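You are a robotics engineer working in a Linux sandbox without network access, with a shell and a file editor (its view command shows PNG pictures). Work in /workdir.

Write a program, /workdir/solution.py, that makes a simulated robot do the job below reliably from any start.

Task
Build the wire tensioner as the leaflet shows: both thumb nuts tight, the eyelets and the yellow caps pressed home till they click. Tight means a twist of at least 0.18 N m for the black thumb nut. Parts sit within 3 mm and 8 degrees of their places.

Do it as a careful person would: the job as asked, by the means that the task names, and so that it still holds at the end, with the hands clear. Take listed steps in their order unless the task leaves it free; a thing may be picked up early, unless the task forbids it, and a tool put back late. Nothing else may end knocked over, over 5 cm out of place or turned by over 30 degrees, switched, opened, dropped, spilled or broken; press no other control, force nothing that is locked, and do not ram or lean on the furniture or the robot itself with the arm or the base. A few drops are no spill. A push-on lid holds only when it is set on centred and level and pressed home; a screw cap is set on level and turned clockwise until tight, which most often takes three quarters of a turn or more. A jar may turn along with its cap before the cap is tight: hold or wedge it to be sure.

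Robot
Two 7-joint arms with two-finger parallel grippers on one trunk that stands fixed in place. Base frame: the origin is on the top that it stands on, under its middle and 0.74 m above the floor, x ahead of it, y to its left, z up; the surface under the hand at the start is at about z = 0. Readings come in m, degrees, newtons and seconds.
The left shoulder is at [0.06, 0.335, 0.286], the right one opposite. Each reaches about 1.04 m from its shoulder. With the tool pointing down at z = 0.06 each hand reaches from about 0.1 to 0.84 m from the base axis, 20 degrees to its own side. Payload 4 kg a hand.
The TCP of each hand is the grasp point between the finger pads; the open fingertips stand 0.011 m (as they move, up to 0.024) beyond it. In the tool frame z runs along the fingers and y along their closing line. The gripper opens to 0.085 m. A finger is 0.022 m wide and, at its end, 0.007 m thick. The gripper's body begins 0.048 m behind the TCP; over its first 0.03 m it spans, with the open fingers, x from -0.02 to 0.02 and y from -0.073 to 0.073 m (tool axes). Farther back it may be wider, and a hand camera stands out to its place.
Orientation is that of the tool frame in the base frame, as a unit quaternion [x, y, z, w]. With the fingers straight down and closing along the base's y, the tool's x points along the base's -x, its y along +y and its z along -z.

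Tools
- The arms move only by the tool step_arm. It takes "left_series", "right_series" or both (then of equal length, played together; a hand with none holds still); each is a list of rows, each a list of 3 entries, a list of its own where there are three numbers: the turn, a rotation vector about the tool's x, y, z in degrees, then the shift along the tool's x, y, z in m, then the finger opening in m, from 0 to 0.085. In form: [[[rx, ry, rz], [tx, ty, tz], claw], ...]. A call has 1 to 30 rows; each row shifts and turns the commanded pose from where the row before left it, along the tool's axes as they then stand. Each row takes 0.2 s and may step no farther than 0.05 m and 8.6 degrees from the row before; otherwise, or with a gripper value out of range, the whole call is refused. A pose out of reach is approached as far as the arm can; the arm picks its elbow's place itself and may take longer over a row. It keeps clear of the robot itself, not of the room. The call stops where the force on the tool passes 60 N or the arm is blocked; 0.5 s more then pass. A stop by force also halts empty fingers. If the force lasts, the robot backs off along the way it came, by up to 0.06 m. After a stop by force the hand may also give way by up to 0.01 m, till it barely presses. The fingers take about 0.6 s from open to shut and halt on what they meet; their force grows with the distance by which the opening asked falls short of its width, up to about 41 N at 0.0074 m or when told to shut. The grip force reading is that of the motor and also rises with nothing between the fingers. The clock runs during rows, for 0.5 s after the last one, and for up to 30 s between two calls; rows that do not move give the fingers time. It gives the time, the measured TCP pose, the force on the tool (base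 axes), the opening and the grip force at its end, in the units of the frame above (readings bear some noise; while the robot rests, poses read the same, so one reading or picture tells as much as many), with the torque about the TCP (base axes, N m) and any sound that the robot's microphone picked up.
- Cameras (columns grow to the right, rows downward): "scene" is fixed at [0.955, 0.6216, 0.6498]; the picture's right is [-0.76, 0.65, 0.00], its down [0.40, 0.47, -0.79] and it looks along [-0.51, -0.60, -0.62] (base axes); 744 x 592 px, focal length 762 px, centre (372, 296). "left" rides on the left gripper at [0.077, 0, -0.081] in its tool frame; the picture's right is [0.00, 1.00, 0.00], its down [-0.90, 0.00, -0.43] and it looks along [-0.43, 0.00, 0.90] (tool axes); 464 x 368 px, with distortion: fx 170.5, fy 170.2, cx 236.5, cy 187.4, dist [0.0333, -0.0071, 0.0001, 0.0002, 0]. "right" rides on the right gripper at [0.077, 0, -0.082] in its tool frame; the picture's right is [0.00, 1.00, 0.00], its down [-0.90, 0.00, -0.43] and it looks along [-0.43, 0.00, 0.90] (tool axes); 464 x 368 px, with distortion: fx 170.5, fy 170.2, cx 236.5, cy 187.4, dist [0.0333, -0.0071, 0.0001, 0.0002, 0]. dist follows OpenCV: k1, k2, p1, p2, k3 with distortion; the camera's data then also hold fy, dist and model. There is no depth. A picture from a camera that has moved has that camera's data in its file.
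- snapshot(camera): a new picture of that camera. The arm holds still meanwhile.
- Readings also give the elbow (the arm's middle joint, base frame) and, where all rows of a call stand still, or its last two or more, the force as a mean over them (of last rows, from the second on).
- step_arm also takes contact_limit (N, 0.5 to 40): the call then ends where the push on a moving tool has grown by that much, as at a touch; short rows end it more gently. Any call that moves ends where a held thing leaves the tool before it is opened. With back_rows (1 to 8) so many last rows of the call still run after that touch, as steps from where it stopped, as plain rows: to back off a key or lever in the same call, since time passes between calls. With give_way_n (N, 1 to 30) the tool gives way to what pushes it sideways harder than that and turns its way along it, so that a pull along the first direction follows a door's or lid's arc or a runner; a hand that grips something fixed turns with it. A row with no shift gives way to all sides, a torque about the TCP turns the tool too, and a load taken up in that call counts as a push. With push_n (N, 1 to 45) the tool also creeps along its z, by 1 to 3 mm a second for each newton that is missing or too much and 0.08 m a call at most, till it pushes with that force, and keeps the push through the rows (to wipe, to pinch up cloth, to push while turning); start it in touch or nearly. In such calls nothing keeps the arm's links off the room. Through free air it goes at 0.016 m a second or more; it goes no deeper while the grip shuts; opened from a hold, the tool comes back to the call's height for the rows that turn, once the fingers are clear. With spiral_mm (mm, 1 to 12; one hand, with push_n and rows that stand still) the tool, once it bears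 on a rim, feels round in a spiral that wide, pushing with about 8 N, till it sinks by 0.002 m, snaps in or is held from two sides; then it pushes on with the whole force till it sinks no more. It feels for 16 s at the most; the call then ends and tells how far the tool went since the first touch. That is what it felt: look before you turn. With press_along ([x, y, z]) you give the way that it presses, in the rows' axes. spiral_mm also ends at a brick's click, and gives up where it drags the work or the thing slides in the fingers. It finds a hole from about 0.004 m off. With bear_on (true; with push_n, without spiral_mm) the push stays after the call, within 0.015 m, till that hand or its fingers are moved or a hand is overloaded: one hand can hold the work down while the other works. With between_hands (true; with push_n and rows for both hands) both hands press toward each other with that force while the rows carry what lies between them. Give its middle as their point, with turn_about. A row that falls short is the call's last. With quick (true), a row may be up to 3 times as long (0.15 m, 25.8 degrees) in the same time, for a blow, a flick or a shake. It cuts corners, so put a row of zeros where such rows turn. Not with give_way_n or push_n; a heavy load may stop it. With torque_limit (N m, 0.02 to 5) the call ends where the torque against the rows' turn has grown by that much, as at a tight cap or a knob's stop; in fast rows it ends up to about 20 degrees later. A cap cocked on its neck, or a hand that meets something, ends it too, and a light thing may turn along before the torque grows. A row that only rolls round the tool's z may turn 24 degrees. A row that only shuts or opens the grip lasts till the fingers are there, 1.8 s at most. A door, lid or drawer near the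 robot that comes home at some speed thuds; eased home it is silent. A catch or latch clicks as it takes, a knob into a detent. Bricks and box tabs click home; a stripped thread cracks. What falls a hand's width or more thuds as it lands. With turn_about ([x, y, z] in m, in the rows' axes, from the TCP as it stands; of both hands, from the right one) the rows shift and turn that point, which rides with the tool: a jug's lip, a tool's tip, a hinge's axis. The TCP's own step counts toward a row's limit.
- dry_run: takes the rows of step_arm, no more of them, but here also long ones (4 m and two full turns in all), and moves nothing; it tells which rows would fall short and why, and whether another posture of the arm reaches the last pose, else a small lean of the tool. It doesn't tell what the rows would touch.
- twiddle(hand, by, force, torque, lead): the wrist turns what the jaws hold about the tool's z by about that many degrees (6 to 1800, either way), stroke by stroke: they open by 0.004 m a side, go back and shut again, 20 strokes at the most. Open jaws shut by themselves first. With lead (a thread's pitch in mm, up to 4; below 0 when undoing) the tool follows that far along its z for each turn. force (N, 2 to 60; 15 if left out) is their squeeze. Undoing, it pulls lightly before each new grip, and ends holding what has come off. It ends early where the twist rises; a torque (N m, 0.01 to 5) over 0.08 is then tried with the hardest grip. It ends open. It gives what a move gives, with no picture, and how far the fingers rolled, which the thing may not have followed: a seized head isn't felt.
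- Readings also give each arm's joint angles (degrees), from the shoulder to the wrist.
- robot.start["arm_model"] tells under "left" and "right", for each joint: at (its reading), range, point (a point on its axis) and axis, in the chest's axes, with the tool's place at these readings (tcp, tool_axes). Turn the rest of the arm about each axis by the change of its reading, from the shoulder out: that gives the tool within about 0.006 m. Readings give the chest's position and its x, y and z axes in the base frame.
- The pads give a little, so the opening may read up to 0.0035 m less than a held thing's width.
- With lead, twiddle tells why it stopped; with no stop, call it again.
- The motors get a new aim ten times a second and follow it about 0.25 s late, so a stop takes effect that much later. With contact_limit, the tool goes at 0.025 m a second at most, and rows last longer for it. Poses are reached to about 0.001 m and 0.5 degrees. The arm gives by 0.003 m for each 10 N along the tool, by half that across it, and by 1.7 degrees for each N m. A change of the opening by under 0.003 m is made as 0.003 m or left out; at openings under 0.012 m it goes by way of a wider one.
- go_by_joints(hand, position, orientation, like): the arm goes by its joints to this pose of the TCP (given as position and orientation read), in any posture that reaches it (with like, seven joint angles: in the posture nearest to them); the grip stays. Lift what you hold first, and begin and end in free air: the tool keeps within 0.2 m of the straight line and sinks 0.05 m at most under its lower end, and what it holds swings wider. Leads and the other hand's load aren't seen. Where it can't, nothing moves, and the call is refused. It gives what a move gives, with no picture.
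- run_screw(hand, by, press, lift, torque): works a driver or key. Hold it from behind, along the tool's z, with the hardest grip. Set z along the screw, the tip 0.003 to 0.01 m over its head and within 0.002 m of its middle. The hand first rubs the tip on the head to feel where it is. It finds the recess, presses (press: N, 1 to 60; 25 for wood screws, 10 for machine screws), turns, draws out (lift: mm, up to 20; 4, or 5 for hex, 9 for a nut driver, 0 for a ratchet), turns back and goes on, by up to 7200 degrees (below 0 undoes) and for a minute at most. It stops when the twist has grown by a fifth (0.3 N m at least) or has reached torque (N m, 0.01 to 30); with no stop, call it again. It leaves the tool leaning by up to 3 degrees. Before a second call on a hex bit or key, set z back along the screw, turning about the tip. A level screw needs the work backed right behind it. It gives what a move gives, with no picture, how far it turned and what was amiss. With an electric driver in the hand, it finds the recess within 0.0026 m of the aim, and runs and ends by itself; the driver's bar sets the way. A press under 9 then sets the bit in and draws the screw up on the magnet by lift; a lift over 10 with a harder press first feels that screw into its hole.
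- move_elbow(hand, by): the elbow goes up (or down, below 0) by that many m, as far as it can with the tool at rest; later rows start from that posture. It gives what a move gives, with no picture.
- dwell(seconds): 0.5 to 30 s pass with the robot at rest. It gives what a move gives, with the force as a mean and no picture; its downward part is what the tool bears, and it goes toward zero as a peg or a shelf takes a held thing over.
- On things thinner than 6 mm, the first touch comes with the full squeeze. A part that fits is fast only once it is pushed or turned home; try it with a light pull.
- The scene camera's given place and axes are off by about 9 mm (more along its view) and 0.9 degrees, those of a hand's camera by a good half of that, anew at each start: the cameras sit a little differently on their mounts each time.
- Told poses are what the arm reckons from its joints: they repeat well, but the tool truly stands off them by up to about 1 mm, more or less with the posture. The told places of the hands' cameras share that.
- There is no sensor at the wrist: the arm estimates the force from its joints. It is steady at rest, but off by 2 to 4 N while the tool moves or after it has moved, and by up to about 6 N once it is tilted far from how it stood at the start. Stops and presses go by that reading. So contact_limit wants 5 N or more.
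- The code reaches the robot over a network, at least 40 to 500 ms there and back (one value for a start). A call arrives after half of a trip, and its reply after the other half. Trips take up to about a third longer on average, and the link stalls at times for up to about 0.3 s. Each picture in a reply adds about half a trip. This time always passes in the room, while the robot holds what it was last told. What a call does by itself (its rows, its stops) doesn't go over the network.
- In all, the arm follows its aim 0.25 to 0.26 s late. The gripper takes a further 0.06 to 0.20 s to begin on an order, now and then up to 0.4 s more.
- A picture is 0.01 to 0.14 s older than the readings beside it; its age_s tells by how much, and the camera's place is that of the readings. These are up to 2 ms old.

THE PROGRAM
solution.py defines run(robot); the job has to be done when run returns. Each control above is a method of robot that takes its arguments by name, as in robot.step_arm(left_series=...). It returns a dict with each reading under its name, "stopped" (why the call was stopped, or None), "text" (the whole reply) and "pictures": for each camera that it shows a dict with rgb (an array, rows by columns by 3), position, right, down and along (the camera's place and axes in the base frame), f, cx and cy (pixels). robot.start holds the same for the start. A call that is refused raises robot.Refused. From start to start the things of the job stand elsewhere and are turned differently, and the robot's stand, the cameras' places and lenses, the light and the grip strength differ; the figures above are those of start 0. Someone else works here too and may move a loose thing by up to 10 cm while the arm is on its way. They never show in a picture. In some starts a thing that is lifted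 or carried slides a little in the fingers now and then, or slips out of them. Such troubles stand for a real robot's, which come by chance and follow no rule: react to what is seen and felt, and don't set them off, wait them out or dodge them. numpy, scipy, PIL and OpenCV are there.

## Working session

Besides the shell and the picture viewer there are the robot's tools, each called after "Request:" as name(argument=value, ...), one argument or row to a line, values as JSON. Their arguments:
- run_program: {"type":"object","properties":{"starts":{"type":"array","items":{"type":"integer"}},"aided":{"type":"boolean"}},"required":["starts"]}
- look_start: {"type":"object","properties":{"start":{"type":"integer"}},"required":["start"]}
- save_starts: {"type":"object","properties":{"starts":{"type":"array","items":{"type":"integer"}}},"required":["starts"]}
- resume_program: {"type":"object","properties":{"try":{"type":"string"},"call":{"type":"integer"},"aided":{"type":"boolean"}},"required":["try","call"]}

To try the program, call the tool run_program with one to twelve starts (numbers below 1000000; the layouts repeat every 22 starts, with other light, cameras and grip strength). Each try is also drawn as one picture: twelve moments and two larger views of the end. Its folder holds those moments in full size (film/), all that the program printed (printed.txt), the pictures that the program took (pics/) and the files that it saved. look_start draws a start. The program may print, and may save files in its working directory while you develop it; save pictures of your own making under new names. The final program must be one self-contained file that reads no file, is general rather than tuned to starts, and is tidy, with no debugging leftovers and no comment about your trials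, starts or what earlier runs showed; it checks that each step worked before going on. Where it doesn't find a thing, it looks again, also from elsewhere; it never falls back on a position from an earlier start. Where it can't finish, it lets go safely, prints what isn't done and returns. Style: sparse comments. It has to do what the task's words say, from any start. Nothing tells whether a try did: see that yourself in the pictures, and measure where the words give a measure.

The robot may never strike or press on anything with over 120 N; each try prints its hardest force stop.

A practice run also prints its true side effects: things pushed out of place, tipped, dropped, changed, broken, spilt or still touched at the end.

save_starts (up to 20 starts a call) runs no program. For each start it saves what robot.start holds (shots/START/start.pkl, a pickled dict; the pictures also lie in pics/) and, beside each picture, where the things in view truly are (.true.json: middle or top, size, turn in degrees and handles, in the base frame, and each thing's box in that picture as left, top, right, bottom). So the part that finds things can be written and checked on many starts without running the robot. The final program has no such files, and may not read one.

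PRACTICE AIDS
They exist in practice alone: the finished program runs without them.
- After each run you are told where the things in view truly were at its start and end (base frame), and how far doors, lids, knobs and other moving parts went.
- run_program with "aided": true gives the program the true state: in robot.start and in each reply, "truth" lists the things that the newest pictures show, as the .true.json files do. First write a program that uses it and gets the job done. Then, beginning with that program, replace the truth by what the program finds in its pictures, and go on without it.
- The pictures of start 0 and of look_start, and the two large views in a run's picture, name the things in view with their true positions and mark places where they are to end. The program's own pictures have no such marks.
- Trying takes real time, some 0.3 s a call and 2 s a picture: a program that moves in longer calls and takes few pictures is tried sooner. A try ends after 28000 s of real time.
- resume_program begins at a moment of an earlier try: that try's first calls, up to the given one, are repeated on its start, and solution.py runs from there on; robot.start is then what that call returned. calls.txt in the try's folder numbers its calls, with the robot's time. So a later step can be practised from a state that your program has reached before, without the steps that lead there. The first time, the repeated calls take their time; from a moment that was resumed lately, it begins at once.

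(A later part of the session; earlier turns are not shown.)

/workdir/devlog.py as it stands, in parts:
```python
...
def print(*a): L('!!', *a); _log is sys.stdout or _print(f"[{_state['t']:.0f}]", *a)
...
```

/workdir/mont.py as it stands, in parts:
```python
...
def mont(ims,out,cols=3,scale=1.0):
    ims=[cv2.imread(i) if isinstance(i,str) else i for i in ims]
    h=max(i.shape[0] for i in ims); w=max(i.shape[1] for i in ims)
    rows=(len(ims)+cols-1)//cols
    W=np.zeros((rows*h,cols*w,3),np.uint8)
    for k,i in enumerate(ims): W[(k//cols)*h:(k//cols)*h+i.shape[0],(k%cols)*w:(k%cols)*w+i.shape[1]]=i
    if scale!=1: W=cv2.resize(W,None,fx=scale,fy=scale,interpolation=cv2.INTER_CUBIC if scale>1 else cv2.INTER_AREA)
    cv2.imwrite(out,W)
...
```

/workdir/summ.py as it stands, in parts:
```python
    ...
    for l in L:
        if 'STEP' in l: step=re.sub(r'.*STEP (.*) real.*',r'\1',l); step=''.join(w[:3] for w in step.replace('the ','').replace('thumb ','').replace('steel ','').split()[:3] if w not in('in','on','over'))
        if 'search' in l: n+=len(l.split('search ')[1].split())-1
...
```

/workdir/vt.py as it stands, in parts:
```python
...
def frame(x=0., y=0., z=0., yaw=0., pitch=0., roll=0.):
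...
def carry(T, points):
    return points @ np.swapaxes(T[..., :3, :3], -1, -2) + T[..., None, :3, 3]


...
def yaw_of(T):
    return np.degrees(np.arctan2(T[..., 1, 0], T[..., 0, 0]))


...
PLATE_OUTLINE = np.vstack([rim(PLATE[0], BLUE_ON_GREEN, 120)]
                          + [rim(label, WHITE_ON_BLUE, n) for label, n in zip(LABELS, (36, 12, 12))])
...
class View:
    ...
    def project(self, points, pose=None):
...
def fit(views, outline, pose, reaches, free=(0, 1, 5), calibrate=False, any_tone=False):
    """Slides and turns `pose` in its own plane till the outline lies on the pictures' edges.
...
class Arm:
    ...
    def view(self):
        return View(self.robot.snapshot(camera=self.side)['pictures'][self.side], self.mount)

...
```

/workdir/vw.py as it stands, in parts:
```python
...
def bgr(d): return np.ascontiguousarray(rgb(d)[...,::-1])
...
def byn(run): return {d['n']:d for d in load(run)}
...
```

```bash
cd /workdir && awk '/STEP thumb nut over the wheel/{c++} c>=1' runs/028_start58/log.txt | grep -v "flew\|move_elbow" | cut -c1-250 | awk '/STEP dancer/{exit}1' | head -90
```

```text
[239 547s] STEP thumb nut over the wheel real 905
[239 547s]   pick right nut (261.8,122.6,0.0 y0.0) (262,123,25 h60 t0) direct e2.2 s0.97 w0.17
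[245 565s]     feel free [ 0.9 -0.2  0.3] F 0.9
[248 567s]   took (260.0,124.1,0.0 y0.0) s0.78 op 26.0 in hand [-0.1  0.   0.2]
[250 569s]     plate (448.9,-54.8,-0.1 y-1.7) [] uncovered 0 lever 
[257 577s]     search True 3.8,-3.7:-0.1/9 0.6,0.4:1.7/4
[257 577s]     threaded True [0.6 0.4 6.9] rest 6.0 entry 8.5
[257 577s]     let go, part at (438.4,-24.2,36.8 y43.2)
[261 581s]     plate (448.2,-54.8,-0.0 y-1.6) [] uncovered  lever 
[268 648s]     twiddle {'by': 800} (438.1,-24.9,62.8 y-36.6) F [-0.8, -0.3, -0.2] op 0.0389 q [48, 41, 14, 98, -15, 42, -63] ['fingers rolled: 800.0', 'strokes: 6']
[269 710s]     twiddle {'by': 800} (438.1,-24.9,63.0 y-117.1) F [1.5, 0.8, 0.3] op 0.0384 q [61, 44, 36, 99, -35, 48, -126] ['fingers rolled: 800.0', 'strokes: 6']
[270 764s]     twiddle {'by': 800} (438.2,-25.0,63.0 y-78.2) F [0.0, 0.3, -0.5] op 0.0389 q [54, 42, 25, 98, -24, 44, -96] ['fingers rolled: 551.0', 'strokes: 5', 'stopped: the twist at the wrist rose to the torque asked for']
[271 783s]     twiddle {'by': -180} (438.0,-25.0,63.1 y101.3) F [0.3, -1.3, -1.1] op 0.0389 q [22, 44, -25, 97, 23, 44, 44] ['fingers rolled: -180.0', 'strokes: 3']
[272 800s]     twiddle {'by': 800} (438.0,-25.3,62.7 y-17.9) F [0.5, -0.2, 0.7] op 0.0389 q [43, 40, 7, 98, -9, 42, -48] ['fingers rolled: 164.0', 'strokes: 3', 'stopped: the twist at the wrist rose to the torque asked for']
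[273 819s]     twiddle {'by': -180} (438.0,-25.4,62.9 y162.2) F [1.3, 0.7, 0.0] op 0.0389 q [14, 48, -41, 96, 38, 50, 92] ['fingers rolled: -180.0', 'strokes: 3']
[274 836s]     twiddle {'by': 800} (438.6,-24.8,62.2 y42.5) F [0.6, 0.2, -0.1] op 0.0389 q [32, 41, -9, 97, 8, 42, -2] ['fingers rolled: 172.0', 'strokes: 3', 'stopped: the twist at the wrist rose to the torque asked for']
[275 855s]     twiddle {'by': -180} (437.6,-25.6,62.6 y-138.1) F [0.9, 1.1, 0.4] op 0.0389 q [7, 54, -54, 96, 50, 57, 142] ['fingers rolled: -180.0', 'strokes: 3']
[276 872s]     twiddle {'by': 800} (438.1,-25.4,62.5 y101.9) F [0.1, -0.7, 1.4] op 0.0389 q [22, 44, -25, 97, 23, 44, 44] ['fingers rolled: 172.0', 'strokes: 3', 'stopped: the twist at the wrist rose to the torque asked for']
[277 904s]     twiddle {'by': -180} (438.0,-25.2,63.0 y101.8) F [0.7, 0.1, 0.1] op 0.0389 q [22, 44, -25, 97, 22, 44, 45] ['fingers rolled: -180.0', 'strokes: 4']
[278 921s]     twiddle {'by': 800} (438.1,-25.4,62.7 y-18.6) F [0.0, -0.3, -0.7] op 0.0389 q [43, 40, 7, 98, -10, 42, -49] ['fingers rolled: 164.0', 'strokes: 3', 'stopped: the twist at the wrist rose to the torque asked for']
[279 940s]     twiddle {'by': -180} (438.1,-25.7,62.8 y161.6) F [1.8, -1.2, 0.2] op 0.0389 q [13, 48, -41, 96, 38, 50, 92] ['fingers rolled: -180.0', 'strokes: 3']
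[281 943s] !! the thumb nut over the wheel is not tight
[281 943s] STEP thumb nut over the wheel real 1717
[283 947s]     plate (448.2,-54.8,0.2 y-1.7) [] uncovered  lever 
[290 971s]     twiddle {'by': 800} (438.6,-24.9,63.2 y-77.4) F [0.7, 0.0, 0.7] op 0.0389 q [53, 42, 22, 97, -21, 45, -98] ['fingers rolled: 172.0', 'strokes: 3', 'stopped: the twist at the wrist rose to the torque asked for']
[291 990s]     twiddle {'by': -180} (438.3,-25.0,63.3 y101.7) F [0.8, -0.6, 0.8] op 0.0389 q [22, 44, -26, 96, 25, 46, 42] ['fingers rolled: -180.0', 'strokes: 3']
[292 1007s]     twiddle {'by': 800} (439.1,-25.3,63.7 y-18.5) F [0.0, -1.1, 0.1] op 0.0389 q [43, 41, 6, 97, -6, 43, -52] ['fingers rolled: 164.0', 'strokes: 3', 'stopped: the twist at the wrist rose to the torque asked for']
[293 1027s]     twiddle {'by': -180} (437.6,-25.1,63.7 y161.7) F [1.2, -0.7, -0.9] op 0.0389 q [14, 48, -41, 96, 39, 51, 90] ['fingers rolled: -180.0', 'strokes: 3']
[294 1044s]     twiddle {'by': 800} (438.0,-25.3,63.5 y38.4) F [0.8, 0.6, 1.6] op 0.0392 q [33, 41, -9, 97, 8, 43, -7] ['fingers rolled: 172.0', 'strokes: 3', 'stopped: the twist at the wrist rose to the torque asked for']
[295 1064s]     twiddle {'by': -180} (438.1,-25.0,63.6 y-142.7) F [2.0, -0.1, 0.4] op 0.0392 q [9, 54, -53, 96, 50, 58, 138] ['fingers rolled: -180.0', 'strokes: 3']
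[296 1081s]     twiddle {'by': 800} (438.0,-25.1,63.6 y88.5) F [0.9, -0.2, 0.7] op 0.0389 q [25, 43, -22, 96, 21, 45, 32] ['fingers rolled: 172.0', 'strokes: 3', 'stopped: the twist at the wrist rose to the torque asked for']
[297 1105s]     twiddle {'by': -180} (438.0,-25.4,64.1 y88.2) F [-0.2, 0.7, 0.4] op 0.0392 q [26, 43, -21, 96, 20, 45, 32] ['fingers rolled: -180.0', 'strokes: 3']
[298 1123s]     twiddle {'by': 800} (438.4,-25.0,64.4 y-46.2) F [0.6, -0.5, 0.3] op 0.0395 q [49, 41, 16, 98, -15, 43, -72] ['fingers rolled: 172.0', 'strokes: 3', 'stopped: the twist at the wrist rose to the torque asked for']
[299 1142s]     twiddle {'by': -180} (438.1,-25.1,64.6 y133.3) F [1.0, -0.2, 0.3] op 0.0384 q [18, 46, -33, 96, 32, 48, 68] ['fingers rolled: -180.0', 'strokes: 3']
[300 1159s]     twiddle {'by': 800} (438.5,-25.0,64.5 y11.9) F [0.2, -0.9, 0.9] op 0.0389 q [39, 40, 0, 97, 1, 42, -28] ['fingers rolled: 167.0', 'strokes: 3', 'stopped: the twist at the wrist rose to the torque asked for']
[301 1178s]     twiddle {'by': -180} (437.9,-25.3,64.7 y-168.7) F [1.0, 0.1, 0.9] op 0.0384 q [11, 50, -47, 96, 45, 54, 115] ['fingers rolled: -180.0', 'strokes: 3']
[302 1196s]     twiddle {'by': 800} (438.3,-25.0,64.6 y70.9) F [1.1, 1.2, -0.6] op 0.0389 q [28, 42, -16, 97, 16, 44, 18] ['fingers rolled: 172.0', 'strokes: 3', 'stopped: the twist at the wrist rose to the torque asked for']
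[303 1226s]     twiddle {'by': -180} (437.8,-25.7,64.4 y70.9) F [1.1, -0.5, 0.0] op 0.0384 q [29, 42, -16, 97, 16, 43, 19] ['fingers rolled: -180.0', 'strokes: 4']
[305 1229s] !! the thumb nut over the wheel is not tight
[305 1229s] STEP thumb nut over the wheel real 2211
[307 1231s]     plate (448.4,-55.0,-0.1 y-1.8) [] uncovered  lever 
[314 1255s]     twiddle {'by': 800} (438.8,-25.0,61.6 y-77.9) F [0.3, -0.3, 0.4] op 0.0389 q [54, 42, 24, 98, -22, 45, -98] ['fingers rolled: 172.0', 'strokes: 3', 'stopped: the twist at the wrist rose to the torque asked for']
[315 1274s]     twiddle {'by': -180} (438.5,-25.2,61.8 y101.4) F [0.6, 0.6, 0.8] op 0.0389 q [23, 44, -25, 96, 25, 45, 42] ['fingers rolled: -180.0', 'strokes: 3']
[316 1291s]     twiddle {'by': 800} (439.1,-25.3,62.0 y-18.4) F [0.2, -1.2, -0.2] op 0.0389 q [44, 41, 8, 97, -7, 42, -51] ['fingers rolled: 164.0', 'strokes: 3', 'stopped: the twist at the wrist rose to the torque asked for']
[317 1310s]     twiddle {'by': -180} (437.7,-25.2,62.2 y161.4) F [1.5, -1.2, 1.2] op 0.0389 q [15, 48, -40, 96, 39, 50, 90] ['fingers rolled: -180.0', 'strokes: 3']
[318 1327s]     twiddle {'by': 800} (438.7,-25.2,61.7 y39.3) F [0.8, -0.8, -1.0] op 0.0389 q [34, 41, -8, 97, 8, 42, -7] ['fingers rolled: 172.0', 'strokes: 3', 'stopped: the twist at the wrist rose to the torque asked for']
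[319 1347s]     twiddle {'by': -180} (437.3,-26.0,61.8 y-141.0) F [1.8, 1.1, 0.4] op 0.0389 q [8, 54, -53, 96, 50, 57, 139] ['fingers rolled: -180.0', 'strokes: 3']
[320 1364s]     twiddle {'by': 800} (438.2,-25.5,61.9 y101.9) F [2.7, 0.2, 1.1] op 0.0389 q [24, 44, -24, 97, 24, 45, 42] ['fingers rolled: 172.0', 'strokes: 3', 'stopped: the twist at the wrist rose to the torque asked for']
[321 1395s]     twiddle {'by': -180} (438.2,-25.8,62.0 y101.7) F [1.4, 0.7, 0.1] op 0.0389 q [24, 43, -24, 97, 24, 45, 43] ['fingers rolled: -180.0', 'strokes: 4']
[322 1412s]     twiddle {'by': 800} (438.9,-25.3,61.9 y-18.4) F [1.0, 0.1, -0.1] op 0.0389 q [44, 41, 9, 97, -8, 43, -50] ['fingers rolled: 164.0', 'strokes: 3', 'stopped: the twist at the wrist rose to the torque asked for']
[323 1431s]     twiddle {'by': -180} (438.0,-25.5,61.7 y161.1) F [0.8, -0.4, 1.0] op 0.0389 q [15, 48, -39, 96, 38, 50, 90] ['fingers rolled: -180.0', 'strokes: 3']
[324 1449s]     twiddle {'by': 800} (438.2,-25.6,61.2 y38.6) F [0.4, -0.3, -0.9] op 0.0389 q [34, 41, -7, 98, 7, 42, -6] ['fingers rolled: 172.0', 'strokes: 3', 'stopped: the twist at the wrist rose to the torque asked for']
[325 1468s]     twiddle {'by': -180} (438.3,-25.5,61.4 y-142.2) F [1.1, -1.0, 0.0] op 0.0389 q [9, 53, -52, 96, 50, 56, 138] ['fingers rolled: -180.0', 'strokes: 3']
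[326 1485s]     twiddle {'by': 800} (438.1,-25.1,61.2 y97.4) F [0.7, -0.1, 0.0] op 0.0392 q [24, 43, -23, 97, 23, 44, 39] ['fingers rolled: 172.0', 'strokes: 3', 'stopped: the twist at the wrist rose to the torque asked for']
[327 1517s]     twiddle {'by': -180} (438.1,-25.5,61.6 y96.8) F [1.3, -0.4, -0.2] op 0.0392 q [24, 43, -23, 97, 22, 44, 40] ['fingers rolled: -180.0', 'strokes: 4']
[329 1519s] !! the thumb nut over the wheel is not tight
[329 1519s] STEP thumb nut over the wheel real 2789
[331 1522s]     plate (448.7,-55.5,-0.1 y-1.8) [] uncovered  lever 
[337 1545s]     twiddle {'by': 800} (438.7,-24.8,62.0 y-79.4) F [1.3, -0.7, 0.8] op 0.0389 q [54, 42, 24, 98, -23, 44, -99] ['fingers rolled: 172.0', 'strokes: 3', 'stopped: the twist at the wrist rose to the torque asked for']
[338 1564s]     twiddle {'by': -180} (438.6,-26.1,62.0 y100.6) F [-0.2, 1.4, 0.7] op 0.0389 q [22, 44, -26, 97, 24, 45, 42] ['fingers rolled: -180.0', 'strokes: 3']
[339 1582s]     twiddle {'by': 800} (439.2,-25.8,62.2 y-18.4) F [0.3, 1.9, -0.1] op 0.0389 q [42, 41, 7, 97, -7, 42, -50] ['fingers rolled: 164.0', 'strokes: 3', 'stopped: the twist at the wrist rose to the torque asked for']
[340 1600s]     twiddle {'by': -180} (438.0,-25.7,62.1 y161.7) F [1.3, -1.1, 0.3] op 0.0389 q [14, 49, -41, 96, 39, 50, 91] ['fingers rolled: -180.0', 'strokes: 3']
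[341 1618s]     twiddle {'by': 800} (438.4,-25.6,61.8 y41.0) F [1.5, -1.3, 1.2] op 0.0389 q [32, 42, -9, 97, 8, 43, -4] ['fingers rolled: 172.0', 'strokes: 3', 'stopped: the twist at the wrist rose to the torque asked for']
[342 1637s]     twiddle {'by': -180} (438.5,-25.3,61.9 y-139.1) F [1.7, 1.1, 0.7] op 0.0389 q [8, 54, -54, 95, 50, 58, 141] ['fingers rolled: -180.0', 'strokes: 3']
[343 1654s]     twiddle {'by': 800} (438.5,-25.6,61.6 y97.4) F [1.1, 0.0, -0.1] op 0.0392 q [24, 44, -24, 96, 23, 45, 39] ['fingers rolled: 172.0', 'strokes: 3', 'stopped: the twist at the wrist rose to the torque asked for']
[344 1685s]     twiddle {'by': -180} (438.5,-25.4,61.9 y96.6) F [1.1, 0.3, 0.4] op 0.0392 q [24, 44, -23, 96, 22, 45, 39] ['fingers rolled: -180.0', 'strokes: 4']
[345 1702s]     twiddle {'by': 800} (438.7,-25.3,62.1 y-31.7) F [1.2, 0.7, -1.2] op 0.0392 q [46, 41, 11, 97, -12, 43, -60] ['fingers rolled: 172.0', 'strokes: 3', 'stopped: the twist at the wrist rose to the torque asked for']
[346 1721s]     twiddle {'by': -180} (438.0,-25.3,62.3 y147.8) F [0.3, 0.3, -0.6] op 0.0392 q [16, 47, -36, 96, 35, 49, 80] ['fingers rolled: -180.0', 'strokes: 3']
[347 1739s]     twiddle {'by': 800} (438.3,-25.3,62.3 y12.6) F [0.7, -0.5, 0.9] op 0.0395 q [38, 41, -1, 97, 0, 43, -26] ['fingers rolled: 173.0', 'strokes: 3', 'stopped: the twist at the wrist rose to the torque asked for']
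[348 1759s]     twiddle {'by': -180} (438.4,-25.3,62.5 y-167.9) F [1.7, 0.1, 0.7] op 0.0389 q [11, 52, -47, 95, 44, 55, 117] ['fingers rolled: -180.0', 'strokes: 3']
[349 1776s]     twiddle {'by': 800} (438.7,-25.0,62.9 y71.3) F [0.2, -0.5, 0.2] op 0.0389 q [28, 43, -17, 95, 15, 45, 20] ['fingers rolled: 172.0', 'strokes: 3', 'stopped: the twist at the wrist rose to the torque asked for']
[350 1807s]     twiddle {'by': -180} (438.7,-25.4,63.4 y71.0) F [0.6, 0.4, -0.6] op 0.0389 q [28, 43, -17, 95, 15, 46, 20] ['fingers rolled: -180.0', 'strokes: 4']
[352 1809s] !! the thumb nut over the wheel is not tight
[352 1809s] STEP thumb nut over the wheel real 3340
[354 1812s]     plate (448.5,-55.0,0.1 y-1.8) [] uncovered  lever 
[361 1836s]     twiddle {'by': 800} (438.8,-25.0,62.8 y-78.4) F [-0.1, 0.3, 0.2] op 0.0389 q [54, 42, 24, 98, -22, 45, -98] ['fingers rolled: 172.0', 'strokes: 3', 'stopped: the twist at the wrist rose to the torque asked for']
[362 1855s]     twiddle {'by': -180} (438.5,-25.3,62.8 y101.2) F [0.1, -0.6, -0.4] op 0.0389 q [23, 44, -25, 96, 24, 46, 42] ['fingers rolled: -180.0', 'strokes: 3']
[363 1872s]     twiddle {'by': 800} (438.7,-25.2,63.1 y-18.8) F [0.3, 2.1, -0.3] op 0.0389 q [43, 41, 7, 97, -7, 43, -51] ['fingers rolled: 164.0', 'strokes: 3', 'stopped: the twist at the wrist rose to the torque asked for']
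[364 1891s]     twiddle {'by': -180} (438.3,-25.5,63.2 y160.9) F [1.8, 0.3, 0.6] op 0.0389 q [15, 48, -40, 96, 38, 50, 90] ['fingers rolled: -180.0', 'strokes: 3']
[365 1908s]     twiddle {'by': 800} (438.7,-25.4,62.8 y39.4) F [0.9, -0.3, 0.7] op 0.0392 q [34, 41, -8, 97, 8, 42, -6] ['fingers rolled: 172.0', 'strokes: 3', 'stopped: the twist at the wrist rose to the torque asked for']
[366 1928s]     twiddle {'by': -180} (438.2,-25.6,63.1 y-140.8) F [1.5, 0.3, -0.4] op 0.0395 q [8, 54, -53, 96, 50, 57, 139] ['fingers rolled: -180.0', 'strokes: 3']
[367 1945s]     twiddle {'by': 800} (438.3,-25.3,62.8 y101.7) F [1.4, -0.2, 0.6] op 0.0389 q [24, 43, -24, 97, 24, 44, 42] ['fingers rolled: 172.0', 'strokes: 3', 'stopped: the twist at the wrist rose to the torque asked for']
[368 1977s]     twiddle {'by': -180} (438.4,-26.0,63.6 y101.1) F [1.5, -0.6, -0.1] op 0.0389 q [24, 43, -24, 97, 24, 44, 42] ['fingers rolled: -180.0', 'strokes: 4']
[369 1994s]     twiddle {'by': 800} (438.8,-25.5,63.6 y-18.5) F [2.8, 0.8, -0.4] op 0.0389 q [44, 40, 9, 98, -8, 41, -50] ['fingers rolled: 165.0', 'strokes: 3', 'stopped: the twist at the wrist rose to the torque asked for']
[370 2013s]     twiddle {'by': -180} (438.0,-25.5,63.7 y161.4) F [1.2, 0.7, 2.1] op 0.0389 q [15, 48, -39, 97, 38, 50, 90] ['fingers rolled: -180.0', 'strokes: 3']
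[371 2030s]     twiddle {'by': 800} (438.6,-25.2,63.9 y41.2) F [1.3, -0.2, 0.9] op 0.0389 q [34, 41, -8, 98, 8, 42, -5] ['fingers rolled: 172.0', 'strokes: 3', 'stopped: the twist at the wrist rose to the torque asked for']
[372 2050s]     twiddle {'by': -180} (437.6,-26.1,64.1 y-139.1) F [1.5, 1.0, -0.3] op 0.0384 q [8, 53, -53, 97, 50, 56, 141] ['fingers rolled: -180.0', 'strokes: 3']
[373 2067s]     twiddle {'by': 800} (438.4,-25.6,64.1 y100.9) F [0.4, 0.1, 1.0] op 0.0389 q [23, 43, -24, 97, 23, 44, 42] ['fingers rolled: 172.0', 'strokes: 3', 'stopped: the twist at the wrist rose to the torque asked for']
[374 2099s]     twiddle {'by': -180} (438.4,-26.0,64.3 y100.4) F [1.2, 0.9, 0.7] op 0.0389 q [24, 43, -24, 97, 23, 44, 42] ['fingers rolled: -180.0', 'strokes: 4']
[376 2102s] !! the thumb nut over the wheel is not tight
```

```bash
cd /workdir && for d in runs/028_start{45,47,48,50,51,52,53,99,59}; do echo $d; grep "twiddle\|STEP thumb" $d/log.txt | sed -E "s/.*STEP (.*) real.*/\n \1:/; s/.*'by': (-?[0-9]+)\} \([^,]*,[^,]*,([0-9.]+) .*rolled: (-?[0-9]+).*(torque asked|strokes: [0-9]+'\]).*/ \1→\3@\2\4/; s/strokes: [0-9]+'\]//; s/torque asked/T/" | tr -d '\n' | sed 's/ thumb/\n  /g'; echo; done; head -c 1500 runs/028_start58/calls.txt | head -5
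```

```text
runs/028_start45

   nut over the discs: 800→800@80.3 800→800@77.6 800→548@75.5T 90→9@75.3T
   nut over the wheel: 800→800@59.0 800→800@56.6 800→542@54.9T 90→1@55.0T
runs/028_start47

   nut over the discs: 800→800@79.3 800→800@76.4 800→549@74.2T
   nut over the discs: 800→94@82.1T 90→2@81.6T
   nut over the wheel: 800→800@60.4 800→800@57.7 800→551@56.2T 90→1@56.1T
runs/028_start48

   nut over the discs: 800→800@80.7 800→800@78.8 800→548@78.2T 90→8@77.9T
   nut over the wheel: 800→800@59.3 800→800@56.9 800→561@54.9T 90→2@55.0T
runs/028_start50

   nut over the discs: 800→800@81.5 800→800@80.4 800→558@79.6T 90→2@79.3T
   nut over the wheel: 800→800@61.3 800→800@59.4 800→536@56.7T 90→2@56.7T
runs/028_start51

   nut over the discs: 800→800@81.2 800→800@80.0 800→651@79.0T 90→1@78.3T
   nut over the wheel: 800→800@60.1 800→800@57.6 800→563@56.6T 90→1@56.5T
runs/028_start52

   nut over the discs: 800→800@82.5 800→800@80.1 800→650@78.3T 90→1@77.8T
   nut over the wheel: 800→800@61.7 800→800@58.7 800→532@56.4T 90→1@56.5T
runs/028_start53

   nut over the discs: 800→800@79.7 800→800@76.8 800→532@75.1T 90→11@74.9T
   nut over the wheel: 800→800@60.2 800→800@57.0 800→542@55.3T 90→1@55.2T
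runs/028_start99

   nut over the discs: 800→800@80.4 800→800@77.8 800→548@75.8T 90→2@75.5T
   nut over the wheel: 800→800@60.6 800→800@58.2 800→551@56.3T 90→29@56.1T
runs/028_start59

   nut over the discs: 800→800@80.6 800→800@78.1 800→549@76.3T 90→2@76.1T
   nut over the wheel: 800→800@60.9 800→800@58.8 800→532@57.2T 90→0@57.0T
1 0.1 s snapshot
2 1.2 s step_arm
3 5.3 s go_by_joints
4 5.7 s dry_run
5 12.3 s step_arm
```

```bash
cd /workdir && cat vw.py mont.py; grep -h "    plate (" runs/028*/log.txt | sed -E 's/.*plate \([^,]*,[^,]*,([-0-9.]+) .*/\1/' | sort -n | awk '{a[NR]=$1} END{print NR, a[1],a[2],a[3],a[4],a[5],a[int(NR*.05)],a[int(NR/2)],a[int(NR*.95)],a[NR-3],a[NR-2],a[NR-1],a[NR]}'
```

```text
import pickle,cv2,numpy as np,vt
from mont import mont
def load(run):
    out=[]
    with open(f'runs/{run}/views.pkl','rb') as f:
        while True:
            try: out.append(pickle.load(f))
            except EOFError: break
    return out
def rgb(d): return cv2.imdecode(d["picture"]["rgb"],1)
def bgr(d): return np.ascontiguousarray(rgb(d)[...,::-1])
def view(d,mount=None): return vt.View(dict(d['picture'],rgb=rgb(d)),d['mount'] if mount is None else mount)
def byn(run): return {d['n']:d for d in load(run)}
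def lab(im,t):
    im=im.copy(); cv2.putText(im,str(t),(3,14),0,.5,(255,0,255),1); return im
import sys,cv2,numpy as np
def mont(ims,out,cols=3,scale=1.0):
    ims=[cv2.imread(i) if isinstance(i,str) else i for i in ims]
    h=max(i.shape[0] for i in ims); w=max(i.shape[1] for i in ims)
    rows=(len(ims)+cols-1)//cols
    W=np.zeros((rows*h,cols*w,3),np.uint8)
    for k,i in enumerate(ims): W[(k//cols)*h:(k//cols)*h+i.shape[0],(k%cols)*w:(k%cols)*w+i.shape[1]]=i
    if scale!=1: W=cv2.resize(W,None,fx=scale,fy=scale,interpolation=cv2.INTER_CUBIC if scale>1 else cv2.INTER_AREA)
    cv2.imwrite(out,W)
if __name__=='__main__':
    mont(sys.argv[4:],sys.argv[1],int(sys.argv[2]),float(sys.argv[3]))
273 -12.4 -1.3 -1.0 -0.9 -0.9 -0.6 0.1 0.6 0.9 1.0 1.4 7.2
```

```bash
cd /workdir && echo ---52; awk '/STEP cap over/{c++} c>=1' runs/028_start52/log.txt | grep -v "move_elbow" | awk '/STEP cap on the pivot/{exit}1' | cut -c1-330 | head -40; echo ---99; awk '/STEP eyelet in the IN/{c++} c>=1' runs/028_start99/log.txt | grep -v "move_elbow" | awk '/STEP eyelet in the OUT/{exit}1' | cut -c1-400 | head -70
```

```text
---52
[463 1070s] STEP cap over the plate pulley real 1517
[463 1070s]   pick right cap (434.4,173.9,0.0 y0.0) (434,174,26 h60 t0) direct e1.5 s0.94 w0.84
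[464 1074s]   flew right (434,174,104 h60 t0) [51, 54, -6, 60, 5, 67, 4]
[466 1076s]   flew right (435,175,52 h60 t-0) [51, 58, -5, 61, 5, 62, 4]
[467 1078s]     feel free [-0.   0.6  0.3] F -0.1
[470 1080s]   took (434.3,175.9,0.0 y0.0) s0.94 op 15.7 in hand [-0.5  0.   0.2]
[471 1082s]   flew right (203,120,132 h75 t0) [66, 33, -10, 96, 7, 51, -4]
[472 1082s]     plate (244.9,149.6,-0.1 y-89.9) [] uncovered 0 lever (0.4,0.6,0.0 y1.0)
[473 1084s]   flew right (203,120,76 h75 t-0) [66, 39, -9, 99, 8, 43, -4]
[477 1088s]     feel touch [-0.3  0.9  2.1] F 1.9
[477 1088s]     threaded True [-0.3  1.   1.7] rest 1.6 entry 8.0
[487 1096s]     press 26 False 3.6/6 3.6/10 3.5/14 3.5/18 3.5/21 3.4/24 2.0/24 0.3/25 0.3/29 0.6/1
[487 1096s]     let go, part at (203.2,120.4,24.5 y75.0)
[490 1100s]   flew right (204,122,145 h60 t-0) [68, 32, -6, 94, 4, 54, -16]
[491 1100s]     plate (244.9,149.6,-0.1 y-89.8) [] uncovered  lever (0.3,0.3,0.0 y0.5)
[492 1101s]   flew right (204,122,90 h60 t-15) [67, 46, -7, 81, 2, 68, -13]
[494 1105s]     feel free [0.2 0.6 1.6] F 2.9
[506 1114s]     step_arm {} (205.5,123.0,64.0 y60.5) F [-1.5, -5.9, 43.8] op 0.0 q  []
[507 1115s]     step_arm {} (205.5,122.9,64.0 y60.5) F [-1.0, -5.8, 47.1] op 0.0 q  []
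[508 1116s]     step_arm {} (205.2,122.6,63.7 y60.4) F [-1.4, -4.7, 48.4] op 0.0 q  []
[509 1117s]     step_arm {} (205.0,122.6,63.6 y60.5) F [-2.1, -4.4, 52.4] op 0.0 q  []
[510 1117s]     press 52 False 5.1/6 4.9/8 4.7/12 4.6/16 4.0/17 3.6/21 3.5/26 3.3/29 3.3/33 3.3/34 3.4/38 3.3/44 3.3/47 3.0/48 2.9/52 4.6/5
[512 1120s]   flew right (205,122,145 h60 t-0) [68, 33, -7, 94, 5, 54, -16]
[513 1120s]     plate (245.0,149.3,0.3 y-89.8) [] uncovered  lever (0.4,0.5,0.0 y0.8)
[514 1121s]   flew right (204,122,91 h60 t-15) [66, 46, -8, 81, 3, 68, -14]
[516 1125s]     feel free [0.4 0.2 0.1] F 0.8
[528 1134s]     step_arm {} (205.7,122.9,63.9 y60.5) F [-1.2, -3.6, 41.8] op 0.0 q  []
[529 1135s]     step_arm {} (205.7,122.8,63.9 y60.6) F [-1.6, -2.6, 44.8] op 0.0 q  []
[530 1136s]     step_arm {} (205.7,122.7,63.8 y60.6) F [-1.1, -1.8, 48.0] op 0.0 q  []
[531 1137s]     step_arm {} (205.7,122.7,63.8 y60.6) F [-1.3, -3.0, 52.2] op 0.0 q  []
[532 1138s]     press 52 False 3.5/4 3.3/7 3.2/10 3.1/14 3.0/18 3.1/22 3.1/26 3.0/29 2.9/32 2.9/34 2.9/38 2.8/42 2.8/45 2.7/48 2.7/52 4.3/3
[534 1140s]   flew right (204,122,147 h60 t-0) [68, 32, -6, 95, 4, 54, -16]
[535 1140s]     plate (244.5,149.3,-0.1 y-89.9) [] uncovered  lever (0.6,0.5,0.0 y0.7)
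[536 1142s]   flew right (204,122,91 h60 t-15) [66, 46, -7, 81, 2, 68, -13]
[538 1145s]     feel free [0.6 0.7 0.3] F 1.8
[549 1154s]     step_arm {} (204.5,122.7,64.0 y59.9) F [0.1, -3.3, 41.5] op 0.0 q  []
[550 1155s]     step_arm {} (204.5,122.6,64.0 y60.1) F [0.0, -2.1, 42.8] op 0.0 q  []
[551 1156s]     step_arm {} (204.4,122.8,63.8 y60.1) F [-0.2, -3.2, 46.8] op 0.0 q  []
[552 1156s]     step_arm {} (204.4,122.8,63.8 y60.1) F [0.2, -2.9, 50.2] op 0.0 q  []
[553 1157s]     step_arm {} (204.3,122.7,63.7 y60.1) F [0.8, -2.5, 53.5] op 0.0 q  []
---99
[31 68s] STEP eyelet in the IN slot real 55
[31 68s]   pick right eyelet (627.1,-156.6,0.0 y50.9) (625,-160,25 h51 t0) aside e4.8 s0.83 w0.82
[32 71s]   flew right (625,-161,105 h51 t0) [11, 49, -12, 70, 10, 61, 27]
[34 72s]   flew right (626,-159,51 h51 t-0) [11, 54, -11, 72, 10, 56, 27]
[35 75s]     feel free [-1.2 -0.4  0. ] F -0.2
[37 78s]   took (627.7,-156.3,0.0 y50.7) s0.80 op 22.0 in hand [0.4 0.  0.1]
[39 82s]   flew right (476,-79,104 h105 t-0) [18, 39, -21, 95, 17, 50, 60]
[41 83s]   flew right (475,-79,51 h105 t0) [19, 44, -19, 97, 19, 42, 58]
[42 86s]     feel free [0.7 0.2 1.1] F 2.3
[42 86s]     let go, part at (475.6,-74.8,0.1 y105.0)
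[45 90s]   flew right (476,-79,106 h105 t-0) [18, 39, -21, 94, 17, 50, 60]
[46 90s]   aside (476,-79,106 h105 t-0)
[46 90s]   pick right eyelet (475.4,-75.3,0.0 y104.7) (479,-90,27 h-75 t-40) direct e3.6 s0.80 w0.93
[47 96s]   flew right (486,-115,98 h-76 t-40) [4, 44, 3, 100, -50, 59, -42]
[49 97s]   flew right (480,-91,52 h-75 t-40) [6, 49, 1, 102, -54, 52, -38]
[50 100s]     feel free [ 0.4  0.  -0.7] F 1.4
[53 103s]   took (475.8,-76.1,0.0 y104.9) s0.83 op 22.0 in hand [0.2 0.  0.5]
[55 110s]   flew right (562,89,118 h0 t40) [65, 46, 18, 91, 45, 27, -92]
[56 110s]     plate (449.4,58.2,7.2 y179.9) [] uncovered 0 lever 
[58 114s]   flew right (560,93,70 h-0 t50) [64, 53, 10, 96, 87, 34, -138]
[64 121s]     search True -0.1,-5.2:5.0/-2 0.2,-0.0:1.5/4
[64 121s]     threaded True [ 0.2 -0.   2.5] rest 4.0 entry 9.0
[75 131s]     press 26 False 4.4/6 4.5/8 4.4/11 4.4/14 4.3/16 4.2/18 4.1/21 4.0/24 3.9/26 3.9/29 4.4/2
[75 131s]     let go, part at (584.9,91.1,32.8 y15.1)
[79 139s]   flew right (581,93,154 h90 t0) [33, 60, -23, 39, 20, 83, 43]
[80 139s]     plate (450.0,54.3,-1.3 y179.8) [] uncovered  lever 
[81 141s]   flew right (582,89,90 h90 t0) [31, 63, -23, 45, 21, 75, 42]
[83 144s]     feel free [ 0.1 -0.2  0.5] F 0.7
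[87 148s]     press 52 False 2.9/0 0.4/1 -1.8/1 -1.5/1
[88 149s] !! the eyelet in the IN slot has not stayed on
[88 149s] STEP eyelet in the IN slot real 135
[88 149s]   pick right eyelet (428.1,221.8,0.0 y110.6) (434,206,24 h111 t55) direct e3.7 s0.80 w0.80
[90 155s]   flew right (446,176,88 h111 t55) [21, 58, -14, 85, -63, 49, 131]
[92 157s]   flew right (433,206,49 h111 t55) [24, 64, -16, 82, -64, 46, 132]
[93 159s]     feel free [ 0.4 -0.3 -1. ] F -0.5
[96 162s]   took (426.5,221.9,0.0 y111.3) s0.74 op 22.0 in hand [1. 0. 0.]
[97 165s]   flew right (565,90,120 h150 t-0) [45, 57, 15, 49, -12, 75, 116]
[98 165s]     plate (449.7,55.0,-0.2 y179.8) [] uncovered 0 lever 
[100 170s]   flew right (564,89,66 h179 t-35) [59, 51, 12, 88, 44, 27, 89]
[106 178s]     search True -0.4,5.7:-0.2/4 -0.1,0.3:1.9/2
[106 178s]     threaded True [0.  0.3 7.1] rest 4.0 entry 9.0
[112 184s]     step_arm {} (564.5,90.2,41.8 y179.3) F [0.1, -0.1, 10.4] op 0.022 q  ['heard: snap']
[113 184s]     press 26 True 8.2/5 7.9/6 6.8/9 6.4/11 6.0/13 3.0/10 2.4/-1
[113 184s]     let go, part at (588.3,90.0,23.4 y36.7)
```

```bash
cd /workdir && grep -h "    press" runs/028*/log.txt | cut -c1-200 | sed 's/ \+/ /g'; grep -h -o "heard[^']*" runs/028*/log.txt | sort | uniq -c
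```

```text
[66 133s] press 26 True 7.6/11 6.8/13 5.5/16 5.4/20 1.7/14 1.4/3
[112 220s] press 26 True 8.2/10 7.9/12 6.3/12 5.7/15 5.7/18 1.4/13 1.7/1
[379 1041s] press 26 True 3.9/5 3.8/9 3.8/13 3.6/17 2.5/19 2.5/2
[404 1073s] press 26 True 3.9/4 3.8/8 3.8/12 3.7/16 3.6/20 3.5/23 2.3/26 2.3/2
[445 1142s] press 26 True 4.2/4 4.1/9 3.9/13 3.1/15 3.2/3
[63 126s] press 26 True 6.9/7 6.1/9 2.8/8 2.8/3
[107 198s] press 26 True 5.7/8 4.2/12 3.0/9 1.0/10 1.0/5
[404 1026s] press 26 True 3.7/4 3.6/8 3.5/12 2.7/15 2.7/1
[426 1054s] press 26 True 3.4/8 3.3/12 3.2/15 2.2/17 2.3/4
[464 1108s] press 26 True 2.8/3 2.7/7 2.7/10 2.6/14 2.5/17 1.7/19 1.4/1
[64 101s] press 26 True 9.1/8 8.1/10 7.4/13 6.3/13 3.1/12 3.0/3
[107 169s] press 26 True 8.3/8 7.4/12 6.5/13 3.7/11 2.8/0
[382 892s] press 26 True 3.3/4 3.2/9 2.4/10 2.4/2
[404 916s] press 26 True 3.8/4 3.8/8 3.7/12 3.6/15 2.9/17 2.9/1
[445 963s] press 26 True 3.3/8 3.2/11 3.2/15 3.2/17 3.1/20 2.1/22 2.1/2
[69 119s] press 26 True 9.6/11 9.2/13 7.6/14 6.9/17 6.9/20 5.6/20 2.5/18 2.7/3
[109 180s] press 26 True 7.8/11 5.9/13 4.7/14 1.5/12 1.3/6
[458 1044s] press 26 True 3.5/7 3.4/11 2.4/14 2.4/3
[508 1110s] press 26 True 3.4/8 3.4/11 3.3/15 3.2/18 2.0/21 1.9/3
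[533 1140s] press 26 True 3.8/4 3.6/8 3.5/11 3.5/15 3.4/18 3.4/21 3.2/24 2.2/26 2.5/4
[51 84s] press 26 True 7.1/7 6.3/11 5.5/14 1.9/10 1.9/4
[97 144s] press 26 True 6.5/6 6.0/7 5.4/9 4.4/13 0.8/9 0.9/2
[393 923s] press 26 True 4.0/6 4.0/10 3.9/15 3.7/19 2.6/21 2.6/4
[418 948s] press 26 True 4.2/9 4.4/12 4.3/16 3.1/18 3.1/3
[464 1000s] press 26 False 3.1/7 3.0/11 2.9/14 2.9/17 3.0/21 1.8/22 0.6/24 -0.1/27 -0.1/5
[65 110s] press 26 True 9.6/16 9.6/19 9.5/25 3.1/12 1.6/15 1.6/5
[118 195s] press 26 True 6.8/9 6.0/12 4.9/14 4.9/18 2.1/16 0.9/18 1.0/4
[487 1096s] press 26 False 3.6/6 3.6/10 3.5/14 3.5/18 3.5/21 3.4/24 2.0/24 0.3/25 0.3/29 0.6/1
[510 1117s] press 52 False 5.1/6 4.9/8 4.7/12 4.6/16 4.0/17 3.6/21 3.5/26 3.3/29 3.3/33 3.3/34 3.4/38 3.3/44 3.3/47 3.0/48 2.9/52 4.6/5
[532 1138s] press 52 False 3.5/4 3.3/7 3.2/10 3.1/14 3.0/18 3.1/22 3.1/26 3.0/29 2.9/32 2.9/34 2.9/38 2.8/42 2.8/45 2.7/48 2.7/52 4.3/3
[554 1158s] press 52 False 4.2/4 4.0/8 3.8/12 3.7/16 3.6/20 3.5/23 3.5/27 3.4/30 3.4/34 3.3/38 3.3/42 3.3/43 3.1/47 3.1/50 3.0/54 4.5/5
[571 1178s] press 26 True 3.6/8 3.5/12 2.4/14 2.5/2
[594 1206s] press 26 True 4.6/6 4.5/10 4.3/15 4.2/19 3.0/22 3.1/6
[70 125s] press 26 True 9.1/15 7.4/17 6.4/19 6.3/24 2.8/19 2.9/6
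[119 212s] press 26 True 5.8/12 5.3/14 4.1/16 1.7/14 0.5/16 0.6/6
[459 1037s] press 26 False 4.1/8 4.0/12 3.9/16 3.8/20 2.9/22 1.0/24 1.0/27 1.2/1
[481 1060s] press 52 False 4.9/6 4.5/9 4.2/11 3.8/16 3.6/20 3.6/23 3.2/26 3.1/31 3.0/35 3.0/39 2.9/44 2.7/48 2.6/52 2.6/56 4.0/6
[502 1083s] press 52 True 4.0/3 3.8/8 3.7/13 3.7/14 3.2/19 3.2/23 3.1/27 3.0/32 3.0/35 2.9/39 2.9/44 2.8/48 2.8/51 2.8/55 4.9/5
[524 1116s] press 26 True 3.4/8 3.3/12 3.2/17 2.1/18 2.1/2
[549 1144s] press 26 True 3.2/9 3.2/14 2.3/17 2.4/2
[59 132s] press 26 True 4.5/10 4.1/12 2.0/13 0.4/13 0.4/6
[101 211s] press 26 True 6.9/10 5.7/14 5.6/17 2.1/13 1.6/4
[61 111s] press 26 True 8.2/12 7.2/13 6.6/16 5.7/19 2.5/17 2.6/4
[107 184s] press 26 True 9.4/7 9.1/9 8.4/12 8.3/15 7.4/16 7.3/18 7.3/22 3.6/18 3.3/-3
[484 2380s] press 26 True 3.8/6 3.8/9 3.7/12 2.7/14 2.7/1
[511 2408s] press 26 True 3.1/7 3.1/10 3.0/13 3.0/14 2.9/17 2.1/20 2.1/-0
[555 2469s] press 26 True 3.9/8 3.8/11 3.7/14 2.7/16 2.8/4
[64 126s] press 26 True 7.4/11 6.2/14 5.3/16 5.2/21 2.6/20 1.3/21 1.5/4
[118 230s] press 26 True 7.4/9 6.8/13 6.0/17 2.3/11 2.4/4
[461 1126s] press 26 True 3.3/5 3.2/8 3.3/12 3.2/15 3.2/19 3.1/22 2.3/25 2.3/1
[483 1154s] press 26 True 3.2/9 3.1/11 3.1/15 3.0/18 3.0/21 2.1/23 2.1/2
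[523 1206s] press 26 True 3.5/9 3.4/11 3.2/14 3.1/18 3.0/21 3.0/22 2.4/23 2.3/2
[48 96s] press 26 True 9.3/11 8.7/13 8.2/15 8.2/19 6.2/19 6.2/22 2.8/16 2.0/1
[75 131s] press 26 False 4.4/6 4.5/8 4.4/11 4.4/14 4.3/16 4.2/18 4.1/21 4.0/24 3.9/26 3.9/29 4.4/2
[87 148s] press 52 False 2.9/0 0.4/1 -1.8/1 -1.5/1
[113 184s] press 26 True 8.2/5 7.9/6 6.8/9 6.4/11 6.0/13 3.0/10 2.4/-1
[153 241s] press 26 True 6.8/9 5.8/12 4.7/14 4.6/18 1.0/13 1.2/4
[418 975s] press 26 True 4.0/4 3.9/8 3.8/11 3.8/14 2.6/16 2.6/4
[440 999s] press 26 True 3.4/9 3.3/13 3.3/16 2.3/17 2.2/1
[465 1035s] press 26 True 3.9/8 3.8/13 3.0/17 3.1/3
     52 heard: snap
      1 heard: thud
```

```bash
cd /workdir && cat > t_pl.py <<'E'
from vw import *
from vt import *
ims=[]
for run,n,P in (('028_start60',75,frame(.452,.172,0,-11)),('028_start99',56,frame(.45,.055,0,180))):
    d=byn(run)[n]; v=view(d); im=cv2.resize(bgr(d),None,fx=2,fy=2,interpolation=cv2.INTER_CUBIC)
    for p in v.project(carry(P,PLATE_OUTLINE[:,:3])): cv2.circle(im,tuple((p*2+.5).round().astype(int)),1,(0,0,255),-1)
    ims.append(im)
    for reaches,free in (((12,6,3,1.5),(0,1,2,5)),((12,6,3,1.5),(0,1,5)),((6,3,1.5),(0,1,2,5)),((3,1.5),(0,1,2,5))):
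        Q,s=fit([v],PLATE_OUTLINE,P,reaches,free); print(run,reaches,free,((Q-P)[:3,3]*1e3).round(1),round(yaw_of(Q),1),round(s,2))
mont(ims,'a.png',2)
E
python t_pl.py; grep "located" runs/028_start{60,99}/log.txt
```

```text
028_start60 (12, 6, 3, 1.5) (0, 1, 2, 5) [  1.3  -2.6 -12.4] -12.1 0.33
028_start60 (12, 6, 3, 1.5) (0, 1, 5) [0.5 3.8 0. ] -11.6 0.31
028_start60 (6, 3, 1.5) (0, 1, 2, 5) [  0.9  -2.9 -11.3] -11.7 0.34
028_start60 (3, 1.5) (0, 1, 2, 5) [ 0.4  2.8 -1.2] -11.5 0.29
028_start99 (12, 6, 3, 1.5) (0, 1, 2, 5) [-0.6  3.3  7.2] 179.9 0.39
028_start99 (12, 6, 3, 1.5) (0, 1, 5) [ 0.6 -0.1  0. ] 180.0 0.43
028_start99 (6, 3, 1.5) (0, 1, 2, 5) [-0.6  3.2  7.2] 179.9 0.4
028_start99 (3, 1.5) (0, 1, 2, 5) [0.1 1.1 2.6] 179.9 0.41
runs/028_start60/log.txt:[10 20s]   located 4 (451.6,172.7,0.0 y-10.3) [-4.4  0.  10.8] [-0.52  0.64 -0.13]
runs/028_start60/log.txt:[21 45s]   located 4 (452.1,172.6,0.0 y-11.5) [-4.6 -0.3 -1.8] [-0.23 -0.49  1.31]
runs/028_start99/log.txt:[15 32s]   located 4 (449.4,56.5,0.0 y-179.9) [ 4.9 -2.3 -4. ] [ 0.09  0.57 -0.11]
runs/028_start99/log.txt:[27 58s]   located 4 (450.0,54.6,0.0 y179.9) [-0.2  3.5 11.8] [ 0.01 -0.07  0.13]
```

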